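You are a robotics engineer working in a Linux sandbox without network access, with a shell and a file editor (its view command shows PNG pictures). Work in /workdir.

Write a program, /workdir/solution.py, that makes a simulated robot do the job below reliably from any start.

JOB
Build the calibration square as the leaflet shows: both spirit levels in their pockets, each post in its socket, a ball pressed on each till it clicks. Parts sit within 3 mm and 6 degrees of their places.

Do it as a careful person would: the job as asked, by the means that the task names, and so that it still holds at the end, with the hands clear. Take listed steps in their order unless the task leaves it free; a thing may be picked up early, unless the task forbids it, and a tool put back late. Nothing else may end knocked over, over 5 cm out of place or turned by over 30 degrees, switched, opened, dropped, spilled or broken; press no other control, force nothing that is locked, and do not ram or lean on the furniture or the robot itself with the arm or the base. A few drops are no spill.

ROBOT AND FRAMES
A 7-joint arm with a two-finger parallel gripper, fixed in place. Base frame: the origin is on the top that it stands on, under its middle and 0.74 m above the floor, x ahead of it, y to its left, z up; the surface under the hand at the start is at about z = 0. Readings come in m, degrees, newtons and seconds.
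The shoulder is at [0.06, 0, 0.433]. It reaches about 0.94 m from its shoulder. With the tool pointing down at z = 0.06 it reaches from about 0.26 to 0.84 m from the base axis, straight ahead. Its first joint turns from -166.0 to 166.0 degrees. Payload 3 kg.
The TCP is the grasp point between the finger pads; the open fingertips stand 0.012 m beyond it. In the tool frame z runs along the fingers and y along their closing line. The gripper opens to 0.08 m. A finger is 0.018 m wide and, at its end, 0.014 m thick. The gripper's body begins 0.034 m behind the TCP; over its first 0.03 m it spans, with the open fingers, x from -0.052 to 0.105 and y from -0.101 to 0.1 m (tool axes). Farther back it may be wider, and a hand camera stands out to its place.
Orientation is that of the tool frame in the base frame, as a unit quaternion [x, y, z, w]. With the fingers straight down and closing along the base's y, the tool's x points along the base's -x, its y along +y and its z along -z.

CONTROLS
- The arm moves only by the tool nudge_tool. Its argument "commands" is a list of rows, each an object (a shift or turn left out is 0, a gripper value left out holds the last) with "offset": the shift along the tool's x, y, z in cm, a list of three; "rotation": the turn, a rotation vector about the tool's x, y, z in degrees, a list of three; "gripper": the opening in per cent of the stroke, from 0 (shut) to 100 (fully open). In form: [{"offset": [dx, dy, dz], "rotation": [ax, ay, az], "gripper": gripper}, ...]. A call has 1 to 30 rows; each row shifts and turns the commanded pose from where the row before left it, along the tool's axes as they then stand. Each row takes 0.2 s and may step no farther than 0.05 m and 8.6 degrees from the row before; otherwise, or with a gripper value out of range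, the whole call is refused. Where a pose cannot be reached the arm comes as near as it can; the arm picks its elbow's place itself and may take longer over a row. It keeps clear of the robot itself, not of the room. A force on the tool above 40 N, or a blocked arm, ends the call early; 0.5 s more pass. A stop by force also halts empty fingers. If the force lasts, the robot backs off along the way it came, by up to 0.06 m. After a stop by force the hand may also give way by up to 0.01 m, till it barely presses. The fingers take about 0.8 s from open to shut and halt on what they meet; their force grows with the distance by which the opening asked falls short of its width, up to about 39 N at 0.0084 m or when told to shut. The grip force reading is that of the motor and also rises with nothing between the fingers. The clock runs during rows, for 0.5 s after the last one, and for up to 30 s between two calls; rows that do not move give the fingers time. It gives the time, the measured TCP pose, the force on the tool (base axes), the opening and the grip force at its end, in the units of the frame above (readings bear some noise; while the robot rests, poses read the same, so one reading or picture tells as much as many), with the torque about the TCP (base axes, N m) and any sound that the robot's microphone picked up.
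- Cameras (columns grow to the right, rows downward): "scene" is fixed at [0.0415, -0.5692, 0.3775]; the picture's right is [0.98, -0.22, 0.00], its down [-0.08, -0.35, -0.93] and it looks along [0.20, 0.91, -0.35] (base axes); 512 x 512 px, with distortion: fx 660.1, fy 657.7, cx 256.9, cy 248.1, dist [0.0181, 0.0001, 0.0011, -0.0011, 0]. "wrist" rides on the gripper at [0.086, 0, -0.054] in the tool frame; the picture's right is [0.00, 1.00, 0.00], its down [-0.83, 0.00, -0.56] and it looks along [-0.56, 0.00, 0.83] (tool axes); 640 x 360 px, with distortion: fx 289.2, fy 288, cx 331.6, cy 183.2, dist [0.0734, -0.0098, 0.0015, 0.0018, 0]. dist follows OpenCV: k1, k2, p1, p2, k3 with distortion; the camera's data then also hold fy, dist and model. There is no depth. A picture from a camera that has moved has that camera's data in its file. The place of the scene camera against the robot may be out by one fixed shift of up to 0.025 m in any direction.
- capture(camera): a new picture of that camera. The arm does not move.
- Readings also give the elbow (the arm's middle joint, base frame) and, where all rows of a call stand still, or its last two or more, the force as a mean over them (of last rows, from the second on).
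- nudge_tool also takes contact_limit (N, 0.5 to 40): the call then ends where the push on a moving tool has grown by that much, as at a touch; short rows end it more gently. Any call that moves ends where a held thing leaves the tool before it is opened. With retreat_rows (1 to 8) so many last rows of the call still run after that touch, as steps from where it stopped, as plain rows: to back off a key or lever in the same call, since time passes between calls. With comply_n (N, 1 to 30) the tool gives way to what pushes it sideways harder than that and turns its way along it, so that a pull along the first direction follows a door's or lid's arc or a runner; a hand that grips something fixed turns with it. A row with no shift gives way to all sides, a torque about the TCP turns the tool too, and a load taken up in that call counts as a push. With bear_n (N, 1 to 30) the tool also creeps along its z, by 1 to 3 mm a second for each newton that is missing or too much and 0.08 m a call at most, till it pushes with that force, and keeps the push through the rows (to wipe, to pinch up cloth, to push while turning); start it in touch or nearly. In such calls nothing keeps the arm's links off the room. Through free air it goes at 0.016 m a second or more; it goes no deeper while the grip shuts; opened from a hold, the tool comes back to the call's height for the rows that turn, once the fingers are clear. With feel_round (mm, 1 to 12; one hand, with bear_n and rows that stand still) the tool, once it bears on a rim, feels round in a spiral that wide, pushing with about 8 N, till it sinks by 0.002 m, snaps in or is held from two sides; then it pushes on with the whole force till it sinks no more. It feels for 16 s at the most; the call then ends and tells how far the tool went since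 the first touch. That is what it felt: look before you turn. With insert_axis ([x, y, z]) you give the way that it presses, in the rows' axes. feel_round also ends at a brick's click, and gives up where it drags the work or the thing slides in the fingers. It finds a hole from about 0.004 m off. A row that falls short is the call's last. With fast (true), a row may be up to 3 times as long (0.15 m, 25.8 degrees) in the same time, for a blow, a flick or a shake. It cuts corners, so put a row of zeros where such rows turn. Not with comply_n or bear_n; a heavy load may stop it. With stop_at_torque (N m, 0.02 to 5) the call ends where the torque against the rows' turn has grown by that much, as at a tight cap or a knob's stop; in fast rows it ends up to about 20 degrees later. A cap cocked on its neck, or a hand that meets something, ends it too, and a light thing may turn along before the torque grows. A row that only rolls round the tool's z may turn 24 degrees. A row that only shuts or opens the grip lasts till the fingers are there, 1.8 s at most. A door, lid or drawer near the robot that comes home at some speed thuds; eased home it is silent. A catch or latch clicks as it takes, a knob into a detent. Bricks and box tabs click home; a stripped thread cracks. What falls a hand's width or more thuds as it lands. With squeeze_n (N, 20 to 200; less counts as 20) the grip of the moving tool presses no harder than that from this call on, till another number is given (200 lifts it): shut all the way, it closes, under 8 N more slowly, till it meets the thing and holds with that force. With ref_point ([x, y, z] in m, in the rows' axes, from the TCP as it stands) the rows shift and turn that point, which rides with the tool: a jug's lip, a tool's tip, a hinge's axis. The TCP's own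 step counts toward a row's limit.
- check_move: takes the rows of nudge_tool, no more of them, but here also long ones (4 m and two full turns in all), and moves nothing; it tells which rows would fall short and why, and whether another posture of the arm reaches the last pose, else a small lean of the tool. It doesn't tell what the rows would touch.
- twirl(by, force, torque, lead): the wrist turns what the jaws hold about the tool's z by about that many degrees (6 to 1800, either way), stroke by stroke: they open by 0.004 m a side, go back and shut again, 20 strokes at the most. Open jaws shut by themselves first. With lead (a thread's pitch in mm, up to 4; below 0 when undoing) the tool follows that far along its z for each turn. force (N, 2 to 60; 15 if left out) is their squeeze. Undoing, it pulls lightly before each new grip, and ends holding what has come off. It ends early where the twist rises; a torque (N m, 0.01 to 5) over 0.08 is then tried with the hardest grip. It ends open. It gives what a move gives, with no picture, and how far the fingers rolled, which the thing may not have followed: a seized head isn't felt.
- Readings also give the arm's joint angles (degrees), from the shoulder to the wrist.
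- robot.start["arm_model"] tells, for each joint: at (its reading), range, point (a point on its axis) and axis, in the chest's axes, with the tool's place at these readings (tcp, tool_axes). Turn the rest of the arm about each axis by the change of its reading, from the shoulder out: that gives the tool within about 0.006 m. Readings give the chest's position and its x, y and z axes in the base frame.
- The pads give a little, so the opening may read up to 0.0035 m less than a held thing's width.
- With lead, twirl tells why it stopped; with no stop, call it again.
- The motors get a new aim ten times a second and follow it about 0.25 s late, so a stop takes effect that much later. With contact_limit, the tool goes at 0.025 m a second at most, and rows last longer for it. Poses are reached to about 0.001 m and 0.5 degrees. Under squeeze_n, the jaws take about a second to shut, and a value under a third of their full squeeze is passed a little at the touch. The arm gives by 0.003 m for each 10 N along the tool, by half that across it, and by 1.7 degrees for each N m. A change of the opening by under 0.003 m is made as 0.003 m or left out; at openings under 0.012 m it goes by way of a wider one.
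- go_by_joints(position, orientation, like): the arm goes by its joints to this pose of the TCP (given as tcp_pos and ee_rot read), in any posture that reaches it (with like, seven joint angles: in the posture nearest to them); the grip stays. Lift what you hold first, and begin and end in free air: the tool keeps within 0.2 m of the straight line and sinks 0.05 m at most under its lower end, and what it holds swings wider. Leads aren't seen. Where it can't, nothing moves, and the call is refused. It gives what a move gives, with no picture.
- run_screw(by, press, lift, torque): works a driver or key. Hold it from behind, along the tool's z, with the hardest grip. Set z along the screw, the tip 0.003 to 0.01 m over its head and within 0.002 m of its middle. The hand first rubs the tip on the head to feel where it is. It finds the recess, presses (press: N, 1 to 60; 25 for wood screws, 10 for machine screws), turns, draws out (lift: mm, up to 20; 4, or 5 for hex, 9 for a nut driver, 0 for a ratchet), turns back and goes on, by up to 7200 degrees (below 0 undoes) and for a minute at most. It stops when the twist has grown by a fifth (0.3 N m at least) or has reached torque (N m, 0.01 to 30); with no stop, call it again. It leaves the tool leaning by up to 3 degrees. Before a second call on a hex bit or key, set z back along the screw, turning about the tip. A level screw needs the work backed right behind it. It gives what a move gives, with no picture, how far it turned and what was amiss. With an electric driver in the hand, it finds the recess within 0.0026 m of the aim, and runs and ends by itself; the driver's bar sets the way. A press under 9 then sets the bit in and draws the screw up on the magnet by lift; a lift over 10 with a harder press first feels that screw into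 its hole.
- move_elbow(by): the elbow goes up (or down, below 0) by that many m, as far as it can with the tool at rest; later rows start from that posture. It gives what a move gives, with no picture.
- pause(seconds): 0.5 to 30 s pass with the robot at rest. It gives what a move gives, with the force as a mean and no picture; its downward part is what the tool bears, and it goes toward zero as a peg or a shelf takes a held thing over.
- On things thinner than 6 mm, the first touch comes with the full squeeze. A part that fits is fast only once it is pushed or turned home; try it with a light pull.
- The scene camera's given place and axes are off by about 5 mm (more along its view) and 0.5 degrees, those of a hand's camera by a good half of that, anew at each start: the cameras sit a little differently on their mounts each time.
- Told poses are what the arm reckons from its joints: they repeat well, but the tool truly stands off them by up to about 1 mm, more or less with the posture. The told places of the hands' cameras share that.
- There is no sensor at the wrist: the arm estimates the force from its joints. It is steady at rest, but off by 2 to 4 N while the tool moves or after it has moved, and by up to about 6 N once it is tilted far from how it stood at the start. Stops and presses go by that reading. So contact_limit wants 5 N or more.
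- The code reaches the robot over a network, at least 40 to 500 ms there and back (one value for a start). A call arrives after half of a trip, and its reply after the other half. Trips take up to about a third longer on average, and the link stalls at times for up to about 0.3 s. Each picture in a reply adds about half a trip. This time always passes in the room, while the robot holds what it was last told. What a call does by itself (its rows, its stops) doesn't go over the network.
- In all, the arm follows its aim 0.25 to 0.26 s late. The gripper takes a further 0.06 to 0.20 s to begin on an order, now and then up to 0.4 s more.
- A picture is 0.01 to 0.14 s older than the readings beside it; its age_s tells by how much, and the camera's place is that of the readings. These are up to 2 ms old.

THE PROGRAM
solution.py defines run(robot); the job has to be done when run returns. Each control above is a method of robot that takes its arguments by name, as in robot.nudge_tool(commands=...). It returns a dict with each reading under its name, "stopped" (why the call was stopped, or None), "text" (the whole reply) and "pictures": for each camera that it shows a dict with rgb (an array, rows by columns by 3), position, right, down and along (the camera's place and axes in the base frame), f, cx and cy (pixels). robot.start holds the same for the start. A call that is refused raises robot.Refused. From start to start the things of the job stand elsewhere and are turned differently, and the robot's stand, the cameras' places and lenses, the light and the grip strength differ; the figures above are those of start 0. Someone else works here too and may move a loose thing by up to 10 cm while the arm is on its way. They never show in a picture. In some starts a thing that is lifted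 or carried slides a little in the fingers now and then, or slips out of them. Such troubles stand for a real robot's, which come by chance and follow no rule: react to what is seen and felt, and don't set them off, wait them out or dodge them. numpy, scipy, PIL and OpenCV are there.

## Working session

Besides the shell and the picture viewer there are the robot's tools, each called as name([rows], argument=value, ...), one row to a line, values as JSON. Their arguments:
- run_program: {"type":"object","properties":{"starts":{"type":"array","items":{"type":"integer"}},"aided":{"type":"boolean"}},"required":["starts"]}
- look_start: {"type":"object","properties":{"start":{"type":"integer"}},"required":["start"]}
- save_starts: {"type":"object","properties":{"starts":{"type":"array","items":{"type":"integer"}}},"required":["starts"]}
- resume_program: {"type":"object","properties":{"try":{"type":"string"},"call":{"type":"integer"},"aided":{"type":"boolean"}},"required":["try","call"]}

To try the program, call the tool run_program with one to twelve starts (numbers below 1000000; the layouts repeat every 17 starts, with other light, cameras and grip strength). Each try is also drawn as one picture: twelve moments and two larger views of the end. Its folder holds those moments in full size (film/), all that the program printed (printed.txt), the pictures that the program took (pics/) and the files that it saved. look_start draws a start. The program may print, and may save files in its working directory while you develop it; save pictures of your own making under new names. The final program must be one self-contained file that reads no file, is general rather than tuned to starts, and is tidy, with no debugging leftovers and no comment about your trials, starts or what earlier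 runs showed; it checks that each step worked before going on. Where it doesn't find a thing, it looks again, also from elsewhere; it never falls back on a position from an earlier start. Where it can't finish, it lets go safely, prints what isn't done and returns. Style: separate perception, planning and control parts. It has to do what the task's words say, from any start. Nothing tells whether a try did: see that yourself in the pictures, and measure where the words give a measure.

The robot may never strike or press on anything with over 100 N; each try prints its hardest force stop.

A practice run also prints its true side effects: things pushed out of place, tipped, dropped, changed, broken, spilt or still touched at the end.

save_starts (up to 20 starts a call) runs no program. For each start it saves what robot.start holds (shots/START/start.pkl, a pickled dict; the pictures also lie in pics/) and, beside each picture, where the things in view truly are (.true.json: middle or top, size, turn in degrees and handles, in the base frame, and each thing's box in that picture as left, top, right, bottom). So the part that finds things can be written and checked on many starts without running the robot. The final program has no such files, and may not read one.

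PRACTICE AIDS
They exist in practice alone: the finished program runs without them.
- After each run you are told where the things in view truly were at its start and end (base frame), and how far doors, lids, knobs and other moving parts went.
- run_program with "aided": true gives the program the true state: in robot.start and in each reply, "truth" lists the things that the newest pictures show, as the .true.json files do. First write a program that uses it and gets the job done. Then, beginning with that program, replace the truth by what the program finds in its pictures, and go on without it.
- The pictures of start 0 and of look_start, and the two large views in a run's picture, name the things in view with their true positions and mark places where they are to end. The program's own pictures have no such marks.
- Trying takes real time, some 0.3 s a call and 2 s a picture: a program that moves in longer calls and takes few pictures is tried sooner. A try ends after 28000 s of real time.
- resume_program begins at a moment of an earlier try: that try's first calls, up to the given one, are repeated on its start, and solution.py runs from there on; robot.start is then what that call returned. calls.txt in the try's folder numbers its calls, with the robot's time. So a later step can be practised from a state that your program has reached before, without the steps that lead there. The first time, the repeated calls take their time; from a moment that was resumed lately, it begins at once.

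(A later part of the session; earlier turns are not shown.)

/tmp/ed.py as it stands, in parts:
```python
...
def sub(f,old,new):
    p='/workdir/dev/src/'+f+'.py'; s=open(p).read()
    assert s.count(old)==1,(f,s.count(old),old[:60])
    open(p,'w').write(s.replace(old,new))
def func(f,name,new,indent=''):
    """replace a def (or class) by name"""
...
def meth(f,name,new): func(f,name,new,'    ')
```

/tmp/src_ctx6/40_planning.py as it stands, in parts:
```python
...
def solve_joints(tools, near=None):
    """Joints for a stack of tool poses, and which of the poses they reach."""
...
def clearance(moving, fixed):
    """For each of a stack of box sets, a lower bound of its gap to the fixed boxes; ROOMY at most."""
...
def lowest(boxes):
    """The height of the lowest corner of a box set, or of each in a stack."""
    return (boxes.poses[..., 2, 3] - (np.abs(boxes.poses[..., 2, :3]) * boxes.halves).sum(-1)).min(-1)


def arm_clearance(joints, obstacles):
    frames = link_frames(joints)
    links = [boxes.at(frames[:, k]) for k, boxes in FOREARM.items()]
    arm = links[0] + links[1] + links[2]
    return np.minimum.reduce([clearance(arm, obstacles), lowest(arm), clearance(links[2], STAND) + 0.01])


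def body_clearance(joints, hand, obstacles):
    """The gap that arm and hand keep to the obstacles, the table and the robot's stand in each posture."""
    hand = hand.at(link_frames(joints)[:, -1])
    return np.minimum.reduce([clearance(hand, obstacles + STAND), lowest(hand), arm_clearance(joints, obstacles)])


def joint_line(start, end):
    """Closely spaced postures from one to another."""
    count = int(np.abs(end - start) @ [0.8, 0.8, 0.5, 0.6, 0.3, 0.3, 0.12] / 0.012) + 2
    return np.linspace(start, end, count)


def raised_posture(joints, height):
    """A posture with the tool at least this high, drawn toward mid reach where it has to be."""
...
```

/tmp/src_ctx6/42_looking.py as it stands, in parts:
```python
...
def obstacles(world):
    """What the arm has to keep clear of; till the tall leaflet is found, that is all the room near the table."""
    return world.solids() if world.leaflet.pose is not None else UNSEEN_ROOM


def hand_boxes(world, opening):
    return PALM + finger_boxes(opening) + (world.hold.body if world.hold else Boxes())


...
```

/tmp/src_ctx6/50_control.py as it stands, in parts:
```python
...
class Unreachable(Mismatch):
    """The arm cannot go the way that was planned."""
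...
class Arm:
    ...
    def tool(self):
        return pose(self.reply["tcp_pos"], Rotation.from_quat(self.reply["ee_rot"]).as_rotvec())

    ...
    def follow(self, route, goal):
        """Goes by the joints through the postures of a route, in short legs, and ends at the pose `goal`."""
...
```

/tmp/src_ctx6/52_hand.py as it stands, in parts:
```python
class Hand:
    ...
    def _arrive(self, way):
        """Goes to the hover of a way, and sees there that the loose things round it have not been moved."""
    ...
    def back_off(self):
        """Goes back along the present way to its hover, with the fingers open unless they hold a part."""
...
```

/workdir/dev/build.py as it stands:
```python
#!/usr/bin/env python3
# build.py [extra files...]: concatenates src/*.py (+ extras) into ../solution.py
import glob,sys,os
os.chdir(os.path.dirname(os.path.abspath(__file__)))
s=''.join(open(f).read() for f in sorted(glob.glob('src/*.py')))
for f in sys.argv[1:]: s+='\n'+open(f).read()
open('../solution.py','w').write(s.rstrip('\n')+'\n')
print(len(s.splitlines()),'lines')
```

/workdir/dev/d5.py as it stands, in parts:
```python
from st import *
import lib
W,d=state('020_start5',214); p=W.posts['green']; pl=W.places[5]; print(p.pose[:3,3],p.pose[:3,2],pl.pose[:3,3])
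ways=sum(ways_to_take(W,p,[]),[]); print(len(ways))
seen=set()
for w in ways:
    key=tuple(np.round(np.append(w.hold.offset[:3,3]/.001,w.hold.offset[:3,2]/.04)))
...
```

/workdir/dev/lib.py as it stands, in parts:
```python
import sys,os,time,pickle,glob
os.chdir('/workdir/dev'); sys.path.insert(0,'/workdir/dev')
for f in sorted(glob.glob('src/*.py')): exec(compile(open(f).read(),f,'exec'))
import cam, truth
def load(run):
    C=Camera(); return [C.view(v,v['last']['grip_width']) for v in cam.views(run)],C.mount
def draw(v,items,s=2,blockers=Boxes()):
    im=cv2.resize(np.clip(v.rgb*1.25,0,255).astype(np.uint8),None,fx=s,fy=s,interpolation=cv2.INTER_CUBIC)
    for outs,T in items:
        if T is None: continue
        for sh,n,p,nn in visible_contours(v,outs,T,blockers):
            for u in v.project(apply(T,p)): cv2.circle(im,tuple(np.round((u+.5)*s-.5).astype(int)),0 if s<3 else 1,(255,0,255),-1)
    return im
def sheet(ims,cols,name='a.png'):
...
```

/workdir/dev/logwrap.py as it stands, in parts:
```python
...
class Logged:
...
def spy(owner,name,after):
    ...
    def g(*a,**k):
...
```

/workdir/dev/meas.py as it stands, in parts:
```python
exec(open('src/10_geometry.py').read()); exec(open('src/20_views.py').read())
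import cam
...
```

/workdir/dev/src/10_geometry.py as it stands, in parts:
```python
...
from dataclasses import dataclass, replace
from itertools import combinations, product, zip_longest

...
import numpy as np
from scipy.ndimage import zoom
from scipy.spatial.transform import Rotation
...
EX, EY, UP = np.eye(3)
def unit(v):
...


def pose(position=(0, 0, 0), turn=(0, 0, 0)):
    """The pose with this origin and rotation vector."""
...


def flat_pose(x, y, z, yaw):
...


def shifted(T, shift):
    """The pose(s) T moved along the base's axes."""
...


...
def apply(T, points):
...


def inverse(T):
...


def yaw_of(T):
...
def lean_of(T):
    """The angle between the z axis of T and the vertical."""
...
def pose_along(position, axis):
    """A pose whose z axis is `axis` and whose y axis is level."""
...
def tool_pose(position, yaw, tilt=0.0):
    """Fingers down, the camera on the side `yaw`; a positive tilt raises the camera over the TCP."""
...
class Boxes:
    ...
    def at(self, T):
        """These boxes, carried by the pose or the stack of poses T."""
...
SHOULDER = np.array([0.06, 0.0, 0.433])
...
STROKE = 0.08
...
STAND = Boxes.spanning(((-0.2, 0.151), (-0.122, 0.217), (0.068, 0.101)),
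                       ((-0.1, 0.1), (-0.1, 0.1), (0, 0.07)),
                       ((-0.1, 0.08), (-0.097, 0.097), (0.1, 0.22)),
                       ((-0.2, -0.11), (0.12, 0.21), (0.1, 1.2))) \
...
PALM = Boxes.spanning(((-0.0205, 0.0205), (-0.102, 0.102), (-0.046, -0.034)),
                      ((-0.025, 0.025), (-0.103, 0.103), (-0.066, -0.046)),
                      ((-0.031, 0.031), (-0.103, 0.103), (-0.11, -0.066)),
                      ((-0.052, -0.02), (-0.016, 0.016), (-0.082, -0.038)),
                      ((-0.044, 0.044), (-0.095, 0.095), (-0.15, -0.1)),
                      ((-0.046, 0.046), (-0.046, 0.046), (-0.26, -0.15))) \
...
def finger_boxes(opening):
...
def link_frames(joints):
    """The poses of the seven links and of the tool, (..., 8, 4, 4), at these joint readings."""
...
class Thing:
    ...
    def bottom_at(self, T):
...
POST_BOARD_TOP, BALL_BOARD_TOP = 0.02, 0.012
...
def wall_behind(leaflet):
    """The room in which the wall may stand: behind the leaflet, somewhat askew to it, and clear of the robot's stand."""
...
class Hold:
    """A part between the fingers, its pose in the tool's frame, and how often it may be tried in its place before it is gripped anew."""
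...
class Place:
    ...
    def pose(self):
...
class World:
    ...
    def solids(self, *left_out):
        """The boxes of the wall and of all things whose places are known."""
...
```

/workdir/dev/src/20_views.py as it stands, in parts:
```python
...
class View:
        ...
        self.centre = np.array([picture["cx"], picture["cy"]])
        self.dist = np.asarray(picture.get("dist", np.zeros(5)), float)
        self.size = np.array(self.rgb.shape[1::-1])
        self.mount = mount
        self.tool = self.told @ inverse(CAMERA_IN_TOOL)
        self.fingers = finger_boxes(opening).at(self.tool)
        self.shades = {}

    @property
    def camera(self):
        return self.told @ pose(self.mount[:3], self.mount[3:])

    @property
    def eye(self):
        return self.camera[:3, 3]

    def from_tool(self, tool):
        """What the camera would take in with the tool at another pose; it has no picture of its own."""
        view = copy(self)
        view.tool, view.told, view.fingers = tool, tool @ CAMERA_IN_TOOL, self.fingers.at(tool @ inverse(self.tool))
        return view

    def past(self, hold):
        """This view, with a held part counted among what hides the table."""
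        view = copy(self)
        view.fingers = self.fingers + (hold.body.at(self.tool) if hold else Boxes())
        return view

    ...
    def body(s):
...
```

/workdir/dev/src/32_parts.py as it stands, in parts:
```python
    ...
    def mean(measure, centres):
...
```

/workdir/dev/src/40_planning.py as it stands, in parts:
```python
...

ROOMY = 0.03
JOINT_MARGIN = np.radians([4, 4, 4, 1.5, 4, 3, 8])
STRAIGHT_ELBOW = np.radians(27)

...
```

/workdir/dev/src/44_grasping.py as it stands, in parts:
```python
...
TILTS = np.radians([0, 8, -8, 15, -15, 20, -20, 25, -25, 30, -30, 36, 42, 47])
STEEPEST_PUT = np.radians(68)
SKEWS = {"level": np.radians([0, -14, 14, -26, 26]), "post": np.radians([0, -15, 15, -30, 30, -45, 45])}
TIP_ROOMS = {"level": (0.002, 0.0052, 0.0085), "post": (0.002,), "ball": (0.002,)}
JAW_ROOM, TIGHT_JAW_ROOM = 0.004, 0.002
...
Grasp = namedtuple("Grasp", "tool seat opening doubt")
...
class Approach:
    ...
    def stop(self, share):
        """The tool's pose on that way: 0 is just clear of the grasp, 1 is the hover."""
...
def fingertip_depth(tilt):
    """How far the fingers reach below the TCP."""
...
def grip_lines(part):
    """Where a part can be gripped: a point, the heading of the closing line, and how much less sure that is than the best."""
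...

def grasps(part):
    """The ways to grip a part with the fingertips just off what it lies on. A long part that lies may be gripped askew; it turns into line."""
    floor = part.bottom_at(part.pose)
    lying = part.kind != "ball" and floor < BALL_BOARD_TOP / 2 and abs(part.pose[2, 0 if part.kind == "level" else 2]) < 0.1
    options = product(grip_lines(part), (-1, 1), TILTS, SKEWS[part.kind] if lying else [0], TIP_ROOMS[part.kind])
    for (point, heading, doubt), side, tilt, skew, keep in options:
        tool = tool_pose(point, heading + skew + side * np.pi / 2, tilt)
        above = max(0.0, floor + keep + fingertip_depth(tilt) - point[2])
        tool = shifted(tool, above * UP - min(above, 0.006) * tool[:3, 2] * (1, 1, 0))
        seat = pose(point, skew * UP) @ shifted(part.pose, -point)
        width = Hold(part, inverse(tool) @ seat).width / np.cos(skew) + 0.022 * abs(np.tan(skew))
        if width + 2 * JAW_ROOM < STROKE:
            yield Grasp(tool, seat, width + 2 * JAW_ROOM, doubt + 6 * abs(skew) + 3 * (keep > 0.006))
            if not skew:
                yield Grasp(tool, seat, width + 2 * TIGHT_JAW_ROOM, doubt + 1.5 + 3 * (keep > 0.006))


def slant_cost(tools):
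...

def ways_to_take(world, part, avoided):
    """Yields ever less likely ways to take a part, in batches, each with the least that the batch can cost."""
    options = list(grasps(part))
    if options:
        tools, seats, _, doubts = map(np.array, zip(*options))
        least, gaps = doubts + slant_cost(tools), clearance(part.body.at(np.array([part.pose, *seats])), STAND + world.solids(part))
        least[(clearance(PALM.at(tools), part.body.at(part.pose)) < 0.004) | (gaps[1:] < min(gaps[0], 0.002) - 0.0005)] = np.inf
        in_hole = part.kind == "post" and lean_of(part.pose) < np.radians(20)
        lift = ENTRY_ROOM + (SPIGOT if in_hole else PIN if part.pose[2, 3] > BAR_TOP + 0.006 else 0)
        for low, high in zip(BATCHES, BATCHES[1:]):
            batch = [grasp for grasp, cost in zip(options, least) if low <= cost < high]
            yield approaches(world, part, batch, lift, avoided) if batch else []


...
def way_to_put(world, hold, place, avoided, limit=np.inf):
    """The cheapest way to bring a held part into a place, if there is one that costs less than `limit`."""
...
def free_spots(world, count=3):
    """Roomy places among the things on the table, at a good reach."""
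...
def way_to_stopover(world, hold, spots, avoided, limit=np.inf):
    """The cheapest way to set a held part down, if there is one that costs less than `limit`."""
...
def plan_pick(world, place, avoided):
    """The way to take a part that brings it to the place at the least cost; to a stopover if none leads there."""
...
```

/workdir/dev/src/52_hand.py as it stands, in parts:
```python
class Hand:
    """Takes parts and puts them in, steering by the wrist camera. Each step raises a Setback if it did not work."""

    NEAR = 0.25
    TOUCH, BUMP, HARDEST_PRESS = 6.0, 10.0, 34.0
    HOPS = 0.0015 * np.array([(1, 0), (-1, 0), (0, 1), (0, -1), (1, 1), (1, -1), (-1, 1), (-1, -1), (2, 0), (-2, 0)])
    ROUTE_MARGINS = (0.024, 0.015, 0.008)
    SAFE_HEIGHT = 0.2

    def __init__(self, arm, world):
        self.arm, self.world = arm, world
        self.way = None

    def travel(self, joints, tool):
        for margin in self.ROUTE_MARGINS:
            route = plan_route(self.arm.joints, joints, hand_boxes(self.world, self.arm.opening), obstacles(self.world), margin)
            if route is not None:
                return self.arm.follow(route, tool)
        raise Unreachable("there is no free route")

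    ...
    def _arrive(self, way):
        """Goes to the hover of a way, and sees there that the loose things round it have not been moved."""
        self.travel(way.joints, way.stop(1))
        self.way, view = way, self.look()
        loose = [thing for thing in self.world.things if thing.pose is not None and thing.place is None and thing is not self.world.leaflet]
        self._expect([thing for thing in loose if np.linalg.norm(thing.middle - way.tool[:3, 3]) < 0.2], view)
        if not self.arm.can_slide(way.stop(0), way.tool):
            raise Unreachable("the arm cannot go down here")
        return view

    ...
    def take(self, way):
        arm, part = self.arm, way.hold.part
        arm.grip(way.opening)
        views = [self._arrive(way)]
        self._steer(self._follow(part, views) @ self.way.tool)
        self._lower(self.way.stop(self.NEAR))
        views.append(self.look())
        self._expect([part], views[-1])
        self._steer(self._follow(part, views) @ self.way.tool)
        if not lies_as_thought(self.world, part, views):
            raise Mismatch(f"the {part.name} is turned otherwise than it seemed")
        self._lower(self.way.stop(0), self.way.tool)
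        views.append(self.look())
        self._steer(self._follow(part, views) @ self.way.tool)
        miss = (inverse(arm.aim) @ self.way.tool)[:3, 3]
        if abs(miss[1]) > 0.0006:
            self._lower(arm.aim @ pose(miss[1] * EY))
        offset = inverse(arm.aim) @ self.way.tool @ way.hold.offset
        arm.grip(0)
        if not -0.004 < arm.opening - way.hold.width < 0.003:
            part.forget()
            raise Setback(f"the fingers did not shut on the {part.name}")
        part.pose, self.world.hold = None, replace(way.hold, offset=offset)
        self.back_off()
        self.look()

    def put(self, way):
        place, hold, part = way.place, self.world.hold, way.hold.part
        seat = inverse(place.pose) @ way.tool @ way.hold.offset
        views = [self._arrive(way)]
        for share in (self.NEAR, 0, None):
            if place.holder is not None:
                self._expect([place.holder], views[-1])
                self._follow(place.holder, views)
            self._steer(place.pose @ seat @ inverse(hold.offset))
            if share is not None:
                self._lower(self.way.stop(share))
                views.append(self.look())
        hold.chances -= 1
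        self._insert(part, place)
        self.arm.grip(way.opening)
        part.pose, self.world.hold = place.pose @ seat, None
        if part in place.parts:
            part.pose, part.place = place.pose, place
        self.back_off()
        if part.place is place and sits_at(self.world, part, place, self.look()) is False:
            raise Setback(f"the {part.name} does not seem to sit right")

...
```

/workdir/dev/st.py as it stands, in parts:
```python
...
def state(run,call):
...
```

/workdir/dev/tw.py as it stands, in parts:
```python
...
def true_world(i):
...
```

```bash
cd /workdir/dev; cat st.py; cat > d7.py <<'E'
from st import *
W,d=state('021_start44',268); p=min((b for b in W.balls if b.pose is not None),key=lambda b:np.linalg.norm(b.pose[:2,3]-(.487,.126)))
print(p.pose[:3,3],np.degrees(lean_of(p.pose)),apply(inverse(W.frame.pose),p.pose[:3,3]), np.degrees(yaw_of(W.frame.pose)))
print([ (t.name,t.pose[:3,3].round(3)) for t in W.things if t.pose is not None and np.linalg.norm(t.pose[:2,3]-p.pose[:2,3])<.15])
G=list(grasps(p)); tools=np.array([g.tool for g in G]); seats=np.array([g.seat for g in G]); S=W.solids(p)+STAND
f=np.array([clearance(finger_boxes(g.opening).at(g.tool[None]),S)[0] for g in G]); pa=clearance(PALM.at(tools),S)
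own=clearance(PALM.at(tools),p.body.at(p.pose))
gaps=clearance(p.body.at(np.array([p.pose,*seats])),S)
j,re=solve_joints(tools)
ok=(f>.0005)&(pa>.003)
print(ok.sum(),(ok&(own>=.004)).sum(),(ok&re).sum(),(ok&(lowest(PALM.at(tools))>.003)).sum(),gaps[0],gaps[1:].min())
for k in np.flatnonzero(ok)[:40:3]: print('  yaw %d tilt %d'%(np.degrees(yaw_of(tools[k])),np.degrees(np.arcsin(tools[k][2,0]))),'f %.1f p %.1f low %.1f'%(f[k]*1e3,pa[k]*1e3,lowest(PALM.at(tools[k]))*1e3),re[k],arm_clearance(j[k:k+1],W.solids(p)).round(3),np.degrees(j[k]).round())
E
OMP_NUM_THREADS=1 python d7.py
```

```text
# state(run,call): the try's own world at that call, as a World of the present source; also joints and the latest views
from lib import *
import replay as _r, io, contextlib
np.set_printoptions(precision=4,suppress=True,linewidth=160)
def state(run,call):
    f=f'/tmp/st_{run}_{call}.pkl'
    if not os.path.exists(f):
        with contextlib.redirect_stdout(io.StringIO()): G,J,V,L=_r.replay(run,call,None,False)
        w=J.world; h=w.hold
        pickle.dump(dict(poses=[t.pose for t in w.things],places=[t.place and w.places.index(t.place) for t in w.things],hold=h and (w.things.index(h.part),h.offset),joints=J.arm.joints,opening=J.arm.opening,mount=J.arm.camera.mount,avoided=J.avoided),open(f,'wb'))
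    d=pickle.load(open(f,'rb')); W=World()
    for t,T,p in zip(W.things,d['poses'],d['places']): t.pose=T; t.place=None if p is None else W.places[p]
    if W.leaflet.pose is not None: W.wall=wall_behind(W.leaflet.pose)
    if d['hold']: W.hold=Hold(W.things[d['hold'][0]],d['hold'][1])
    return W,d
def views_of(run,d):
    V,m=load(run); m[:]=d['mount']; return {r['call']:v for v,r in zip(V,cam.views(run))}
def desc(w): return 'None' if w is None else 'c%.1f at %s yaw %d t%d o%d r%d j%s'%(w.cost,w.tool[:3,3].round(3),np.degrees(yaw_of(w.tool)),round(np.degrees(np.arcsin(w.tool[2,0]))),w.opening*1e3,np.degrees(np.arccos(min(1,w.rise[2]/HOVER))),np.degrees(w.joints).round())
[0.4871 0.1259 0.0105] 0.0 [ 0.0999 -0.0343  0.0106] -92.14226507595184
[('frame', array([ 0.525,  0.224, -0.   ])), ('spirit level', array([0.519, 0.067, 0.026])), ('spirit level', array([0.593, 0.222, 0.026])), ('red post', array([0.524, 0.225, 0.031])), ('yellow post', array([0.522, 0.127, 0.032])), ('green post', array([0.518, 0.005, 0.031])), ('ball', array([0.518, 0.005, 0.092])), ('ball', array([0.521, 0.127, 0.112])), ('ball', array([0.524, 0.225, 0.072])), ('ball', array([0.487, 0.126, 0.01 ]))]
10 10 0 10 0.006961288334170916 0.006961288334170916
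  yaw 165 tilt -29 f 3.9 p 6.8 low 9.6 False [0.03] [ 51.  57. -20. 143.  15. -36.  44.]
  yaw 180 tilt -29 f 4.5 p 4.7 low 9.6 False [0.03] [ 39.  56. -14. 145.   6. -45.  28.]
  yaw 180 tilt -29 f 9.0 p 9.2 low 9.6 False [0.03] [ 40.  56. -14. 145.   6. -46.  29.]
  yaw -165 tilt -29 f 2.6 p 7.1 low 9.6 False [0.03] [ 19.  54.  -1. 146.   1. -47.   3.]
```

```bash
cd /workdir/dev; cat lp3.py; cat tw.py; cat lib.py | head -40; cat ed.py
```

```text
# planner loop for dropped parts of any kind
from tw import *
def drop(W,p,pl,home,rng):
    while True:
        s=rng.choice([0,1,rng.random()]); c=(home*s+pl.pose[:3,3]*(1-s))*(1,1,0)+np.append(rng.normal(0,.05,2),0); a=rng.uniform(0,7)
        if p.kind=='post': p.pose=pose_along(c+.006*UP,(np.cos(a),np.sin(a),0))
        elif p.kind=='level': p.pose=flat_pose(*c[:2],.0075,a)@pose(turn=rng.integers(4)*np.pi/2*EX)
        else: p.pose=flat_pose(*c[:2],.0095,a)@pose(turn=np.radians(rng.uniform(64,180))*EY)
        if clearance(p.body.at(p.pose[None]),W.solids(p)+STAND)[0]>.001 and .25<np.hypot(c[0]-.06,c[1])<.85: return
def rest(p):
    T=p.pose; c=T[:3,3]*(1,1,0)
    if p.kind=='post': return pose_along(c+.006*UP,T[:3,2]*(1,1,0))
    if p.kind=='level': return flat_pose(*c[:2],.0075,yaw_of(T))@pose(turn=np.round(np.arctan2(T[2,1],T[2,2])/(np.pi/2))*np.pi/2*EX)
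    l=lean_of(T); l=0 if l<np.radians(25) else max(l,np.radians(70)); return flat_pose(*c[:2],.01,np.arctan2(T[1,2],T[0,2]))@pose(turn=l*EY)
def job(i):
    rng=np.random.default_rng(i+SEED); o=[]; W=true_world(i)
    if W.leaflet.pose is not None: W.wall=wall_behind(W.leaflet.pose)
    for pl in W.places:
        p=next((q for q in pl.parts if q.place is None and q.pose is not None),None)
        if p is None or not pl.ready: continue
        if p.kind in KINDS:
            drop(W,p,pl,p.pose[:3,3].copy(),rng); parts=pl.parts; pl.parts=[p]
            t=time.time(); line='%d %s at %s lean %d:'%(i,p.name,p.pose[:2,3].round(2),np.degrees(lean_of(p.pose)))
            for k in range(6):
                w=plan_pick(W,pl,[])
                if w is None: line+=' NONE %s'%{t.name[:6]:int(1e3*clearance(p.body.at(p.pose[None]),t.body.at(t.pose))[0]) for t in W.things if t is not p and t.pose is not None and clearance(p.body.at(p.pose[None]),t.body.at(t.pose))[0]<.03}; break
                p.pose=None
                u=way_to_put(W,w.hold,pl,[]) or way_to_stopover(W,w.hold,free_spots(W),[])
                p.pose=u.tool@w.hold.offset
                line+=' [%s > %s %s]'%(' '.join(desc(w).split()[:3]),' '.join(desc(u).split()[:2]),'HOME' if u.place is pl else 'lean %d z %.0f'%(np.degrees(lean_of(p.pose)),p.bottom_at(p.pose)*1e3) if u.place.holder is None else 'hole')
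                if u.place is pl: break
                if u.place.holder is None: p.pose=rest(p)
            o.append('%d|'%k+line+' %.0fs'%(time.time()-t)); pl.parts=parts
        p.place=pl; p.pose=pl.pose
    return '\n'.join(o)
KINDS=sys.argv[1].split(','); SEED=int(sys.argv[2])
if __name__=='__main__':
    from multiprocessing import Pool
    for o in Pool(2).imap(job,[int(a) for a in sys.argv[3:]] or range(17)): print(o,flush=True)
from lib import *
def true_world(i):
    W=World(); lv=list(W.levels); bl=list(W.balls)
    for t in truth.layout(i):
        c=np.array(t['centre']); a=np.radians(t['yaw']); n=t['name']; T=flat_pose(c[0],c[1],0,a)
        if 'frame' in n: W.frame.pose=T@pose((-.11,-.0675,0))
        elif n=='leaflet': W.leaflet.pose=T@pose((0,-.0955,0))
        elif n=='ball board': W.ball_board.pose=T
        elif n=='post board': W.post_board.pose=T
        elif 'level' in n: lv.pop().pose=shifted(T,.0075*UP)
        elif 'ball' in n: bl.pop().pose=pose((c[0],c[1],c[2]+.0005),UP*a)@pose(turn=np.radians(t['tilt'])*EY)
        elif 'post' in n: W.posts[n.split()[0]].pose=pose((c[0],c[1],.02))
    return W
def desc(w): return 'c%.1f t%d o%d r%d'%(w.cost,round(np.degrees(np.arcsin(w.tool[2,0]))),w.opening*1e3,np.degrees(np.arccos(min(1,w.rise[2]/HOVER))))
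def job(i):
    W=true_world(i); o=['%d missing %s'%(i,[t.name for t in W.missing])]; t0=time.time()
    for pl in W.places:
        if pl.holder in W.parts and pl.holder.place is None: continue
        for k in range(4):
            t=time.time(); w=plan_pick(W,pl,[])
            if w is None: o.append('%s: NONE %s'%(pl.name[4:],[p.pose[:3,3].round(3) for p in pl.parts if p.place is None and p.pose is not None])); break
            p=w.hold.part; p.pose=None
            u=way_to_put(W,w.hold,pl,[]) or way_to_stopover(W,w.hold,free_spots(W),[])
            p.pose=u.tool@w.hold.offset
            if w.cost+u.cost>3.5 or u.place is not pl: o.append('%s: %s | %s %s (%.0fs)'%(pl.name[4:],desc(w),desc(u),'' if u.place is pl else 'STAGE lean %.0f'%np.degrees(lean_of(p.pose)),time.time()-t))
            if u.place is pl: p.place=pl; p.pose=pl.pose; break
            p.pose[2,3]-=.001
    return '\n   '.join(o)+'  total %.0fs'%(time.time()-t0)
if __name__=='__main__':
    from multiprocessing import Pool
    for o in Pool(2).imap(job,[int(a) for a in sys.argv[1:]] or range(17)): print(o)
import sys,os,time,pickle,glob
os.chdir('/workdir/dev'); sys.path.insert(0,'/workdir/dev')
for f in sorted(glob.glob('src/*.py')): exec(compile(open(f).read(),f,'exec'))
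import cam, truth
def load(run):
    C=Camera(); return [C.view(v,v['last']['grip_width']) for v in cam.views(run)],C.mount
def draw(v,items,s=2,blockers=Boxes()):
    im=cv2.resize(np.clip(v.rgb*1.25,0,255).astype(np.uint8),None,fx=s,fy=s,interpolation=cv2.INTER_CUBIC)
    for outs,T in items:
        if T is None: continue
        for sh,n,p,nn in visible_contours(v,outs,T,blockers):
            for u in v.project(apply(T,p)): cv2.circle(im,tuple(np.round((u+.5)*s-.5).astype(int)),0 if s<3 else 1,(255,0,255),-1)
    return im
def sheet(ims,cols,name='a.png'):
    h=max(i.shape[0] for i in ims);w=max(i.shape[1] for i in ims)
    ims=[cv2.copyMakeBorder(i,0,h-i.shape[0],0,w-i.shape[1],0) for i in ims]
    while len(ims)%cols: ims.append(ims[0]*0)
    cv2.imwrite('/workdir/dev/'+name,np.vstack([np.hstack(ims[i:i+cols]) for i in range(0,len(ims),cols)])[...,::-1])
import re
def sub(f,old,new):
    p='/workdir/dev/src/'+f+'.py'; s=open(p).read()
    assert s.count(old)==1,(f,s.count(old),old[:60])
    open(p,'w').write(s.replace(old,new))
def func(f,name,new,indent=''):
    """replace a def (or class) by name"""
    p='/workdir/dev/src/'+f+'.py'; L=open(p).read().split('\n')
    k=[i for i,l in enumerate(L) if re.match(indent+r'(def|class) '+name+r'\b',l)]; assert len(k)==1,(f,name,k)
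    a=k[0]; b=a+1
    while b<len(L) and (not L[b].strip() or len(L[b])-len(L[b].lstrip())>len(indent)): b+=1
    while not L[b-1].strip(): b-=1
    if not new:
        while b<len(L)-1 and not L[b].strip(): b+=1
    L[a:b]=new.strip('\n').split('\n') if new else []
    open(p,'w').write('\n'.join(L))
def meth(f,name,new): func(f,name,new,'    ')
```

```bash
cd /workdir/dev; rm -rf /tmp/src_ctx7; cp -r src /tmp/src_ctx7; cat > e1.py <<'E'
from ed import *
sub('10_geometry','from scipy.ndimage import zoom','from scipy.ndimage import maximum_filter1d, zoom')
sub('40_planning','ROOMY = 0.03\n','ROOMY = 0.03\nCARRY_ROOM = 0.033\n')
func('40_planning','plan_route','''
def low_route(start, goal, hand, obstacles, margin):
    """Postures between two others that keep the hand as low as the things on its way allow."""
    line, heights, stride = joint_line(start, goal), np.arange(0.04, 0.3, 0.01), 10
    tools = link_frames(line)[:, -1]
    tried = hand.at(np.vstack([shifted(tools, (height - tools[:, 2, 3:]) * UP) for height in heights]))
    blocked = (clearance(tried, obstacles + STAND) < margin + 0.002) | (lowest(tried) < CARRY_ROOM)
    needed = maximum_filter1d((blocked.reshape(len(heights), -1) * heights[:, None]).max(0) + 0.01, 2 * stride + 1)
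    stops = np.linspace(0, len(line) - 1, (len(line) - 2) // stride + 2).round().astype(int)
    rise = needed[stops] - tools[stops, 2, 3]
    rise[[0, -1]] = np.maximum(rise[[0, -1]], 0)
    postures, reached = solve_joints(shifted(tools[stops], rise[:, None] * UP), line[stops])
    return list(postures[reached])


def raised_routes(start, goal):
    """Yields ever higher lists of postures between two others."""
    yield []
    for height in (0.12, 0.16, 0.2, 0.25, 0.3, 0.36, 0.43, 0.5):
        leave, arrive = raised_posture(start, height), raised_posture(goal, height)
        middle = link_frames((leave + arrive) / 2)[-1]
        out = (middle[:3, 3] - SHOULDER) * (1, 1, 0)
        detours, reached = solve_joints(np.array([shifted(middle, radius * unit(out) - out) for radius in (0.4, 0.55)]), (leave + arrive) / 2)
        yield from [[arrive], [leave], [leave, arrive]] + [[leave, detour, arrive] for detour in detours[reached]]


def plan_route(start, goal, hand, obstacles, margin, low):
    """Postures to pass, each on a straight line in the joints from the last, or None."""
    ends = body_clearance(np.array([start, goal]), hand, obstacles)
    end_points = link_frames(np.array([start, goal]))[:, -1, :3, 3]

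    def is_free(route):
        postures = np.vstack([joint_line(a, b) for a, b in zip([start] + route, route)])
        travel = np.linalg.norm(link_frames(postures)[:, -1, None, :3, 3] - end_points, axis=2)
        needed = np.minimum((ends - 0.002 + 0.12 * travel).min(1), margin)
        return (body_clearance(postures, hand, obstacles) >= needed).all()

    routes = chain([low_route(start, goal, hand, obstacles, margin)] if low else [], raised_routes(start, goal))
    return next(filter(is_free, (route + [goal] for route in routes)), None)
''')
sub('10_geometry','from itertools import combinations','from itertools import chain, combinations')
E
python e1.py; cat > lr.py <<'E'
from tw import *
def job(i):
    W=true_world(i); W.wall=wall_behind(W.leaflet.pose); o=[]
    for pl in W.places:
        if pl.holder in W.parts and pl.holder.place is None: continue
        for k in range(4):
            w=plan_pick(W,pl,[])
            if w is None: o.append('NONE'); break
            p=w.hold.part; p.pose=None; W.hold=w.hold
            u=way_to_put(W,w.hold,pl,[]) or way_to_stopover(W,w.hold,free_spots(W),[])
            (a,b),r=solve_joints(np.array([w.stop(LOW),u.stop(LOW)]),np.array([w.joints,u.joints])); t=time.time(); hand=hand_boxes(W,w.hold.width); S=obstacles(W)
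            s='-'
            for m in (.024,.015,.008):
                R=plan_route(a,b,hand,S,m,True)
                if R is not None:
                    lr=low_route(a,b,hand,S,m); islow=len(R)==len(lr)+1 and np.allclose(R[0],lr[0])
                    z=link_frames(np.array([a]+R))[:,-1,2,3]; s='%s m%d %s'%('low ' if islow else 'HIGH',m*1e3,' '.join('%d'%(100*v+.5) for v in z)); break
            o.append('%s %s %s %.0fs'%(p.name[:6],'' if r.all() else 'NOIK',s,time.time()-t))
            W.hold=None; p.pose=u.tool@w.hold.offset
            if u.place is pl: p.place=pl; p.pose=pl.pose; break
            p.pose[2,3]-=.001
    return '%d\n  '%i+'\n  '.join(o)
LOW=.35
if __name__=='__main__':
    from multiprocessing import Pool
    for o in Pool(2).imap(job,[int(a) for a in sys.argv[1:]] or range(17)): print(o)
E
OMP_NUM_THREADS=1 python lr.py 0 5 8 10
```

```text
multiprocessing.pool.RemoteTraceback: 
"""
Traceback (most recent call last):
  File "/workdir/dev/lr.py", line 3, in job
    W=true_world(i); W.wall=wall_behind(W.leaflet.pose); o=[]
                            ~~~~~~~~~~~^^^^^^^^^^^^^^^^
  File "src/10_geometry.py", line 288, in wall_behind
    walls = [slab.at(leaflet @ flat_pose(0, distance, 0, yaw)) for yaw in np.radians(np.arange(-14, 15))]
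                     ~~~~~~~~^~~~~~~~~~~~~~~~~~~~~~~~~~~~~~~~
ValueError: matmul: Input operand 0 does not have enough dimensions (has 0, gufunc core with signature (n?,k),(k,m?)->(n?,m?) requires 1)
"""

The above exception was the direct cause of the following exception:

Traceback (most recent call last):
  File "/workdir/dev/lr.py", line 26, in <module>
    for o in Pool(2).imap(job,[int(a) for a in sys.argv[1:]] or range(17)): print(o)
             ~~~~~~~~~~~~^^^^^^^^^^^^^^^^^^^^^^^^^^^^^^^^^^^^^^^^^^^^^^^^^
ValueError: matmul: Input operand 0 does not have enough dimensions (has 0, gufunc core with signature (n?,k),(k,m?)->(n?,m?) requires 1)
```

```bash
cd /workdir/dev; sed -i 's/W.wall=wall_behind(W.leaflet.pose); o=\[\]/W.wall=Boxes() if W.leaflet.pose is None else wall_behind(W.leaflet.pose); o=[]/; s/S=obstacles(W)/S=W.solids()/' lr.py; OMP_NUM_THREADS=1 python lr.py 0 5 8 10
```

```text
0
  spirit  low  m24 6 6 6 6 6 6 6 6 6 7 8 8 8 9 9 0s
  spirit  HIGH m24 6 12 8 0s
  red po  low  m24 11 15 15 15 15 15 15 11 11 12 12 0s
  yellow  low  m24 14 14 21 22 22 22 22 21 18 18 18 18 12 13 13 15 15 0s
  blue p  low  m24 16 16 14 14 14 14 13 13 13 13 13 15 15 15 17 17 0s
  green   low  m24 12 12 10 10 10 9 10 10 11 11 11 11 13 13 0s
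  ball  low  m24 6 6 5 5 5 13 13 17 17 17 17 17 13 13 0s
  ball  low  m24 6 6 5 5 5 5 5 5 5 5 5 7 12 13 13 11 13 13 15 15 0s
  ball  low  m24 6 6 5 5 5 5 5 5 5 5 5 13 13 17 17 17 16 15 17 17 0s
  ball  low  m24 6 6 5 5 5 5 5 5 5 5 10 12 12 17 18 19 19 0s
5
  spirit  low  m24 6 6 6 6 6 6 6 6 6 6 8 8 9 9 0s
  spirit  low  m24 6 6 6 6 6 6 6 6 8 8 8 8 9 9 0s
  red po  low  m24 10 14 15 15 15 14 12 10 10 12 12 0s
  yellow  low  m24 14 22 22 23 23 22 21 18 18 18 18 14 14 15 15 0s
  blue p  low  m24 16 16 13 19 20 20 20 19 18 19 19 19 19 19 15 15 17 17 0s
  green   low  m24 12 12 9 9 11 11 11 11 11 11 13 13 0s
  ball  low  m24 6 6 6 19 23 23 23 22 21 18 17 15 13 13 13 13 0s
  ball  low  m24 6 6 6 6 6 6 6 6 6 13 13 13 13 13 13 13 15 15 0s
  ball  low  m24 6 6 5 6 6 6 6 13 16 17 17 17 15 15 17 17 0s
  ball  low  m24 6 13 13 13 15 15 14 9 6 6 8 9 9 9 6 1s
  ball  low  m24 6 9 9 9 13 15 15 15 15 12 6 0s
  ball  low  m24 6 6 6 6 6 6 6 6 6 6 6 6 6 5 0s
  ball  low  m24 6 12 13 14 17 17 17 17 19 19 0s
8
  spirit  low  m24 6 6 6 6 6 6 6 6 6 6 6 8 8 8 9 9 0s
  spirit  low  m24 6 6 6 6 7 7 7 7 7 7 8 8 8 8 9 9 0s
  red po  low  m24 10 14 14 14 12 10 9 10 10 10 10 10 10 10 12 12 0s
  yellow  low  m24 14 15 21 21 21 14 13 17 17 17 16 13 12 12 12 12 12 12 12 12 14 14 14 15 15 1s
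  blue p  low  m24 15 15 14 19 19 19 18 14 13 15 15 15 17 17 0s
  green   low  m24 12 12 10 10 10 9 9 9 11 11 13 13 0s
  ball  low  m24 6 8 8 8 8 7 9 9 9 9 11 11 11 13 13 0s
  ball  low  m24 6 6 6 5 5 5 6 7 7 7 7 7 7 7 12 12 12 13 13 13 15 15 0s
  ball  low  m24 7 7 6 10 11 11 11 15 15 15 17 17 0s
  ball  low  m24 6 6 6 6 6 6 6 7 9 9 9 9 8 8 8 10 10 10 10 17 18 19 19 0s
10
  spirit  low  m24 6 6 6 6 6 6 6 6 8 8 8 9 9 0s
  spirit  low  m24 6 6 6 7 7 7 7 7 8 8 8 8 8 8 8 8 8 7 9 9 1s
  red po  low  m24 11 14 15 15 15 13 11 11 11 11 11 11 11 12 12 1s
  yellow  low  m24 15 23 23 23 23 23 22 19 19 19 19 18 13 12 12 13 15 16 16 1s
  blue p  low  m24 16 16 14 14 14 14 14 13 13 14 15 15 17 17 0s
  green   low  m24 12 12 10 10 11 11 9 9 9 9 9 11 11 13 13 0s
  ball  low  m24 6 6 5 9 11 11 15 15 15 15 14 13 13 0s
  ball  low  m24 6 6 8 9 13 13 13 15 15 0s
  ball  low  m24 6 6 5 11 14 15 15 17 17 0s
  ball  low  m24 6 6 5 5 13 14 14 15 17 17 17 15 17 18 18 19 19 0s
```

```bash
cd /workdir/dev; cat > e2.py <<'E'
from ed import *
func('40_planning','low_route','''
def low_route(start, goal, hand, obstacles, room_needed):
    """Postures between two others that keep the hand as low as the things on its way allow."""
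    line, heights, stride = joint_line(start, goal), np.arange(0.04, 0.3, 0.01), 15
    tools = link_frames(line)[:, -1]
    tried = np.vstack([shifted(tools, (height - tools[:, 2, 3:]) * UP) for height in heights])
    blocked = (clearance(hand.at(tried), obstacles + STAND) < room_needed(tried) + 0.0015) | (lowest(hand.at(tried)) < CARRY_ROOM)
    levels = maximum_filter1d((blocked.reshape(len(heights), -1) * heights[:, None]).max(0) + 0.01, 2 * stride + 1)
    stops = np.linspace(0, len(line) - 1, (len(line) - 2) // stride + 2).round().astype(int)
    rise = levels[stops] - tools[stops, 2, 3]
    rise[[0, -1]] = np.maximum(rise[[0, -1]], 0)
    postures, reached = solve_joints(shifted(tools[stops], rise[:, None] * UP), line[stops])
    return list(postures[reached])
''')
func('40_planning','plan_route','''
def plan_route(start, goal, hand, obstacles, margin, low):
    """Postures to pass, each on a straight line in the joints from the last, or None. Near its ends, a route may be as tight as they are."""
    ends = body_clearance(np.array([start, goal]), hand, obstacles)
    end_points = link_frames(np.array([start, goal]))[:, -1, :3, 3]

    def room_needed(tools):
        travel = np.linalg.norm(tools[:, None, :3, 3] - end_points, axis=2)
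        return np.minimum((ends - 0.002 + 0.12 * travel).min(1), margin)

    def is_free(route):
        postures = np.vstack([joint_line(a, b) for a, b in zip([start] + route, route)])
        return (body_clearance(postures, hand, obstacles) >= room_needed(link_frames(postures)[:, -1])).all()

    routes = chain([low_route(start, goal, hand, obstacles, room_needed)] if low else [], raised_routes(start, goal))
    return next(filter(is_free, (route + [goal] for route in routes)), None)
''')
E
python e2.py; python - <<'E'
s=open('/workdir/dev/lr.py').read()
s=s.replace("lr=low_route(a,b,hand,S,m); islow=len(R)==len(lr)+1 and np.allclose(R[0],lr[0])","islow=len(R)==len(LR[0])+1 and np.allclose(R[0],LR[0][0])")
s=s.replace("LOW=.35","LOW=.35\nimport lib\nLR=[0]; _lr=lib.low_route\ndef spy(*a): LR[0]=_lr(*a); return LR[0]\nlib.low_route=spy")
open('/workdir/dev/lr.py','w').write(s)
E
OMP_NUM_THREADS=1 python lr.py > /tmp/lr.txt; grep -c low /tmp/lr.txt; grep -v ' low  m24' /tmp/lr.txt | tr '\n' '|'; echo; head -24 /tmp/lr.txt
```

```text
171
0|  spirit  HIGH m24 6 12 8 0s|1|2|  yellow  low  m15 14 21 21 21 17 17 16 16 16 15 15 1s|3|4|  yellow  low  m15 15 22 22 22 18 18 16 13 13 13 13 14 16 16 1s|5|6|  ball  HIGH m15 6 16 19 1s|7|8|9|10|11|12|13|  yellow  low  m15 14 15 15 15 14 11 11 11 11 12 13 15 15 1s|14|15|16|
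0
  spirit  low  m24 6 6 6 6 6 6 7 8 8 9 9 0s
  spirit  HIGH m24 6 12 8 0s
  red po  low  m24 11 15 15 15 15 15 11 12 12 0s
  yellow  low  m24 14 19 22 22 22 22 20 18 18 16 13 15 15 0s
  blue p  low  m24 16 16 14 14 14 13 13 13 15 15 17 17 0s
  green   low  m24 12 12 10 10 10 10 11 11 11 13 13 0s
  ball  low  m24 6 6 5 12 13 17 17 17 17 13 13 0s
  ball  low  m24 6 6 5 5 5 5 5 6 13 13 13 13 15 15 0s
  ball  low  m24 6 6 5 5 5 5 5 5 13 17 17 17 16 17 17 0s
  ball  low  m24 6 6 5 5 5 5 5 12 15 18 19 19 0s
1
  spirit  low  m24 6 6 6 7 7 8 8 8 8 8 8 8 8 0s
  spirit  low  m24 6 8 8 9 9 0s
  red po  low  m24 10 13 13 13 12 12 0s
  yellow  low  m24 14 21 22 22 21 13 15 15 13 15 15 0s
  blue p  low  m24 16 16 19 19 19 15 17 17 0s
  green   low  m24 11 11 14 15 15 15 15 15 15 11 13 13 0s
  ball  low  m24 6 6 11 17 17 17 17 17 13 13 13 0s
  ball  low  m24 6 6 5 16 17 17 17 17 17 13 12 12 13 15 15 0s
  ball  low  m24 6 6 5 5 5 5 5 12 12 14 17 17 17 17 16 15 17 17 0s
  ball  low  m24 7 7 5 5 5 5 5 5 11 11 17 17 19 19 0s
2
  spirit  low  m24 6 6 6 6 6 6 6 6 6 8 8 8 0s
```

```bash
cd /workdir/dev; cat > e3.py <<'E'
from ed import *
sub('44_grasping','''def ways_to_take(world, part, avoided):''','''def lowered(world, way, hand):
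    """The way with its hover no higher than the hand needs to get free, so that a part that slips does not fall far."""
    shares = np.array([0.35, 0.55, 0.75])
    hovers = np.array([way.stop(share) for share in shares])
    joints, reached = solve_joints(hovers, way.joints)
    gaps = np.min([clearance(hand.at(shifted(hovers, rise * UP)), obstacles(world) + STAND) for rise in (0, 0.04, 0.08)], axis=0)
    roomy = np.flatnonzero(reached & (gaps > 0.012))
    return replace(way, rise=shares[roomy[0]] * way.rise, joints=joints[roomy[0]]) if len(roomy) else way


def ways_to_take(world, part, avoided):''')
meth('52_hand','travel','''
    @property
    def boxes(self):
        return hand_boxes(self.world, self.arm.opening)

    def travel(self, joints, tool, low=False):
        for margin in self.ROUTE_MARGINS:
            route = plan_route(self.arm.joints, joints, self.boxes, obstacles(self.world), margin, low)
            if route is not None:
                return self.arm.follow(route, tool)
        raise Unreachable("there is no free route")
''')
sub('52_hand','self.travel(way.joints, way.stop(1))','self.travel(way.joints, way.stop(1), low=self.world.hold is not None)')
sub('52_hand','''replace(way.hold, offset=offset)
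        self.back_off()''','''replace(way.hold, offset=offset)
        self.way = lowered(self.world, self.way, self.boxes)
        self.back_off()''')
sub('52_hand','''        views = [self._arrive(way)]
        for share in (self.NEAR, 0, None):''','''        views = [self._arrive(lowered(self.world, way, self.boxes))]
        for share in (0.45, 0, None):''')
sub('52_hand','''            part.pose, part.place = place.pose, place
        self.back_off()''','''            part.pose, part.place = place.pose, place
        self.way = replace(self.way, rise=way.rise)
        self.back_off()''')
sub('52_hand','    NEAR = 0.25\n','')
sub('52_hand','self.way.stop(self.NEAR)','self.way.stop(0.25)')
E
python e3.py; python - <<'E'
s=open('/workdir/dev/lr.py').read()
s=s.replace("(a,b),r=solve_joints(np.array([w.stop(LOW),u.stop(LOW)]),np.array([w.joints,u.joints])); t=time.time(); hand=hand_boxes(W,w.hold.width);","t=time.time(); hand=hand_boxes(W,w.hold.width); lib.obstacles=lambda w:w.solids(); a,b=lowered(W,w,hand).joints,lowered(W,u,hand).joints; r=np.ones(1);")
open('/workdir/dev/lr.py','w').write(s)
E
OMP_NUM_THREADS=1 python lr.py > /tmp/lr.txt; grep -c low /tmp/lr.txt; grep -v ' low  m24' /tmp/lr.txt | tr '\n' '|'; echo; head -12 /tmp/lr.txt
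```

```text
172
0|1|2|  yellow  low  m15 14 21 21 21 17 17 16 16 16 15 15 1s|3|4|  yellow  low  m15 15 22 22 22 18 18 16 13 13 13 13 14 16 16 1s|5|6|  ball  HIGH m8 8 16 19 2s|7|8|9|10|11|12|13|  yellow  low  m15 14 15 15 15 14 11 11 11 11 12 13 15 15 1s|14|15|16|
0
  spirit  low  m24 6 6 6 6 6 6 7 8 8 9 9 0s
  spirit  low  m24 8 15 6 6 6 6 6 6 6 8 8 8 8 8 8 0s
  red po  low  m24 11 15 15 15 15 15 11 12 12 0s
  yellow  low  m24 14 19 22 22 22 22 20 18 18 16 13 15 15 0s
  blue p  low  m24 16 16 14 14 14 13 13 13 15 15 17 17 0s
  green   low  m24 12 12 10 10 10 10 11 11 11 13 13 0s
  ball  low  m24 6 6 5 12 13 17 17 17 17 13 13 0s
  ball  low  m24 6 6 5 5 5 5 5 6 13 13 13 13 15 15 0s
  ball  low  m24 6 6 5 5 5 5 5 5 13 17 17 17 16 17 17 0s
  ball  low  m24 6 6 5 5 5 5 5 12 15 18 19 19 0s
1
```

```bash
cd /workdir/dev; (time OMP_NUM_THREADS=1 timeout 570 python lp3.py ball 100) > /tmp/b100.txt 2>&1; cut -c1 /tmp/b100.txt | sort | uniq -c | tr '\n' ' '; grep NONE /tmp/b100.txt | cut -c1-200; tail -3 /tmp/b100.txt
```

```text
      1        6 1      22 2       8 3       1 r       1 s       1 u real	9m30.014s
user	0m0.414s
sys	0m0.112s
```

```bash
cd /workdir/dev; pkill -f lp3.py; cat > trap.py <<'E'
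from tw import *
def job(i):
    rng=np.random.default_rng(i); W=true_world(i); o=[]
    if W.leaflet.pose is not None: W.wall=wall_behind(W.leaflet.pose)
    n=6+rng.integers(4) if KIND=='ball' else 2+rng.integers(4)
    for pl in W.places[:n]:
        p=next((q for q in pl.parts if q.place is None and q.pose is not None),None)
        if p is not None and pl.ready: p.place=pl; p.pose=pl.pose
    pl=W.places[n]; p=next((q for q in pl.parts if q.place is None and q.pose is not None),None)
    if p is None or not pl.ready: return []
    while len(o)<N:
        c=pl.pose[:3,3]*(1,1,0)+np.append(rng.normal(0,.05,2),0); a=rng.uniform(0,7)
        p.pose=flat_pose(*c[:2],.0105,a)@pose(turn=np.radians(rng.choice([0,117,142]))*EY) if KIND=='ball' else pose_along(c+.006*UP,(np.cos(a),np.sin(a),0))
        g=clearance(p.body.at(p.pose[None]),W.solids(p)+STAND)[0]
        if g<.0002: continue
        t=time.time(); ok=any(len(b) for b in ways_to_take(W,p,[]))
        o.append((i,ok,round(g*1e3),apply(inverse(W.frame.pose),c)[:2].round(3).tolist(),round(time.time()-t,1)))
    return o
KIND=sys.argv[1]; N=int(sys.argv[2])
if __name__=='__main__':
    from multiprocessing import Pool
    R=sum(Pool(2).map(job,range(17),1),[])
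    print(len(R),'trapped',sum(not r[1] for r in R),'mean s',np.mean([r[4] for r in R]))
    print([(r[0],r[2],r[3]) for r in R if not r[1]])
E
time OMP_NUM_THREADS=1 timeout 570 python trap.py ball 8
```

```text
136 trapped 10 mean s 0.19558823529411765
[(0, 2, [0.032, 0.124]), (1, 6, [0.242, -0.035]), (3, 6, [-0.007, -0.037]), (5, 5, [0.035, 0.063]), (7, 2, [0.036, 0.101]), (8, 10, [0.041, 0.079]), (14, 3, [0.03, 0.068]), (15, 30, [-0.069, 0.08]), (15, 30, [-0.091, 0.093]), (16, 5, [0.101, -0.035])]
real	0m14.394s
user	0m25.678s
sys	0m0.986s
```

```bash
cd /workdir/dev; time OMP_NUM_THREADS=1 timeout 570 python trap.py post 8
```

```text
136 trapped 7 mean s 0.2551470588235294
[(3, 13, [0.166, -0.085]), (5, 14, [-0.063, 0.13]), (5, 6, [-0.087, 0.105]), (6, 2, [0.074, -0.039]), (12, 3, [-0.027, 0.13]), (14, 5, [0.03, 0.068]), (16, 13, [-0.037, 0.151])]
real	0m19.073s
user	0m34.114s
sys	0m1.058s
```

```bash
cd /workdir/dev; cp src/44_grasping.py /tmp/44.bak; cat > e4.py <<'E'
from ed import *
func('44_grasping','grasps','''
def grasps(part):
    """The ways to grip a part with the fingertips just off what it lies on. A part on the table may be gripped askew or off centre; it slides into line."""
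    floor = part.bottom_at(part.pose)
    lying = floor < BALL_BOARD_TOP / 2 and (part.kind == "ball" or abs(part.pose[2, 0 if part.kind == "level" else 2]) < 0.1)
    options = product(grip_lines(part), (-1, 1), TILTS, MISFITS[part.kind] if lying else [(0, 0)], TIP_ROOMS[part.kind])
    for (point, heading, doubt), side, tilt, (skew, aside), keep in options:
        tool = tool_pose(point, heading + skew + side * np.pi / 2, tilt) @ pose(aside * EY)
        above = max(0.0, floor + keep + fingertip_depth(tilt) - point[2])
        tool = shifted(tool, above * UP - min(above, 0.006) * tool[:3, 2] * (1, 1, 0))
        seat = pose(point + aside * tool[:3, 1], skew * UP) @ shifted(part.pose, -point)
        width = Hold(part, inverse(tool) @ seat).width / np.cos(skew) + 0.022 * abs(np.tan(skew)) + 2 * abs(aside)
        if width + 2 * JAW_ROOM < STROKE:
            yield Grasp(tool, seat, width + 2 * JAW_ROOM, doubt + 6 * abs(skew) + 3 * (keep > 0.006) + 5 * bool(aside))
            if not skew:
                yield Grasp(tool, seat, width + 2 * TIGHT_JAW_ROOM, doubt + 1.5 + 3 * (keep > 0.006) + 5 * bool(aside))
''')
sub('44_grasping','''SKEWS = {"level": np.radians([0, -14, 14, -26, 26]), "post": np.radians([0, -15, 15, -30, 30, -45, 45])}''',
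'''MISFITS = {"level": [(skew, 0) for skew in np.radians([0, -14, 14, -26, 26])],
           "post": [(skew, 0) for skew in np.radians([0, -15, 15, -30, 30, -45, 45])],
           "ball": [(0, aside) for aside in (0, -0.012, 0.012, -0.024, 0.024)]}''')
E
python e4.py;  time OMP_NUM_THREADS=1 timeout 570 python trap.py ball 8
```

```text
136 trapped 7 mean s 0.6544117647058824
[(1, 6, [0.242, -0.035]), (3, 6, [-0.007, -0.037]), (5, 5, [0.035, 0.063]), (8, 10, [0.041, 0.079]), (14, 3, [0.03, 0.068]), (15, 30, [-0.069, 0.08]), (15, 30, [-0.091, 0.093])]
real	0m47.140s
user	1m26.411s
sys	0m2.366s
```

```bash
cd /workdir/dev; python build.py logwrap.py; python -c "import ast;ast.parse(open('../solution.py').read())"; OMP_NUM_THREADS=1 timeout 500 python tw.py 0 5 6 | cut -c1-150
```

```text
2203 lines
0 missing ['leaflet', 'ball board']
   level in the long arm: c1.8 t25 o48 r24 | c1.7 t25 o47 r24  (2s)
   level in the short arm: c6.0 t36 o35 r35 | c3.1 t36 o22 r36  (1s)  total 13s
5 missing ['post board']
   ball on the blue post: c3.5 t-15 o27 r15 | c40.9 t-30 o26 r30 STAGE lean 106 (5s)
   ball on the blue post: c0.6 t-8 o27 r8 | c29.6 t20 o26 r19 STAGE lean 79 (24s)
   ball on the blue post: c1.9 t-30 o27 r30 | c2.6 t47 o26 r47 STAGE lean 2 (15s)  total 56s
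6 missing ['leaflet', 'ball board']  total 13s
```

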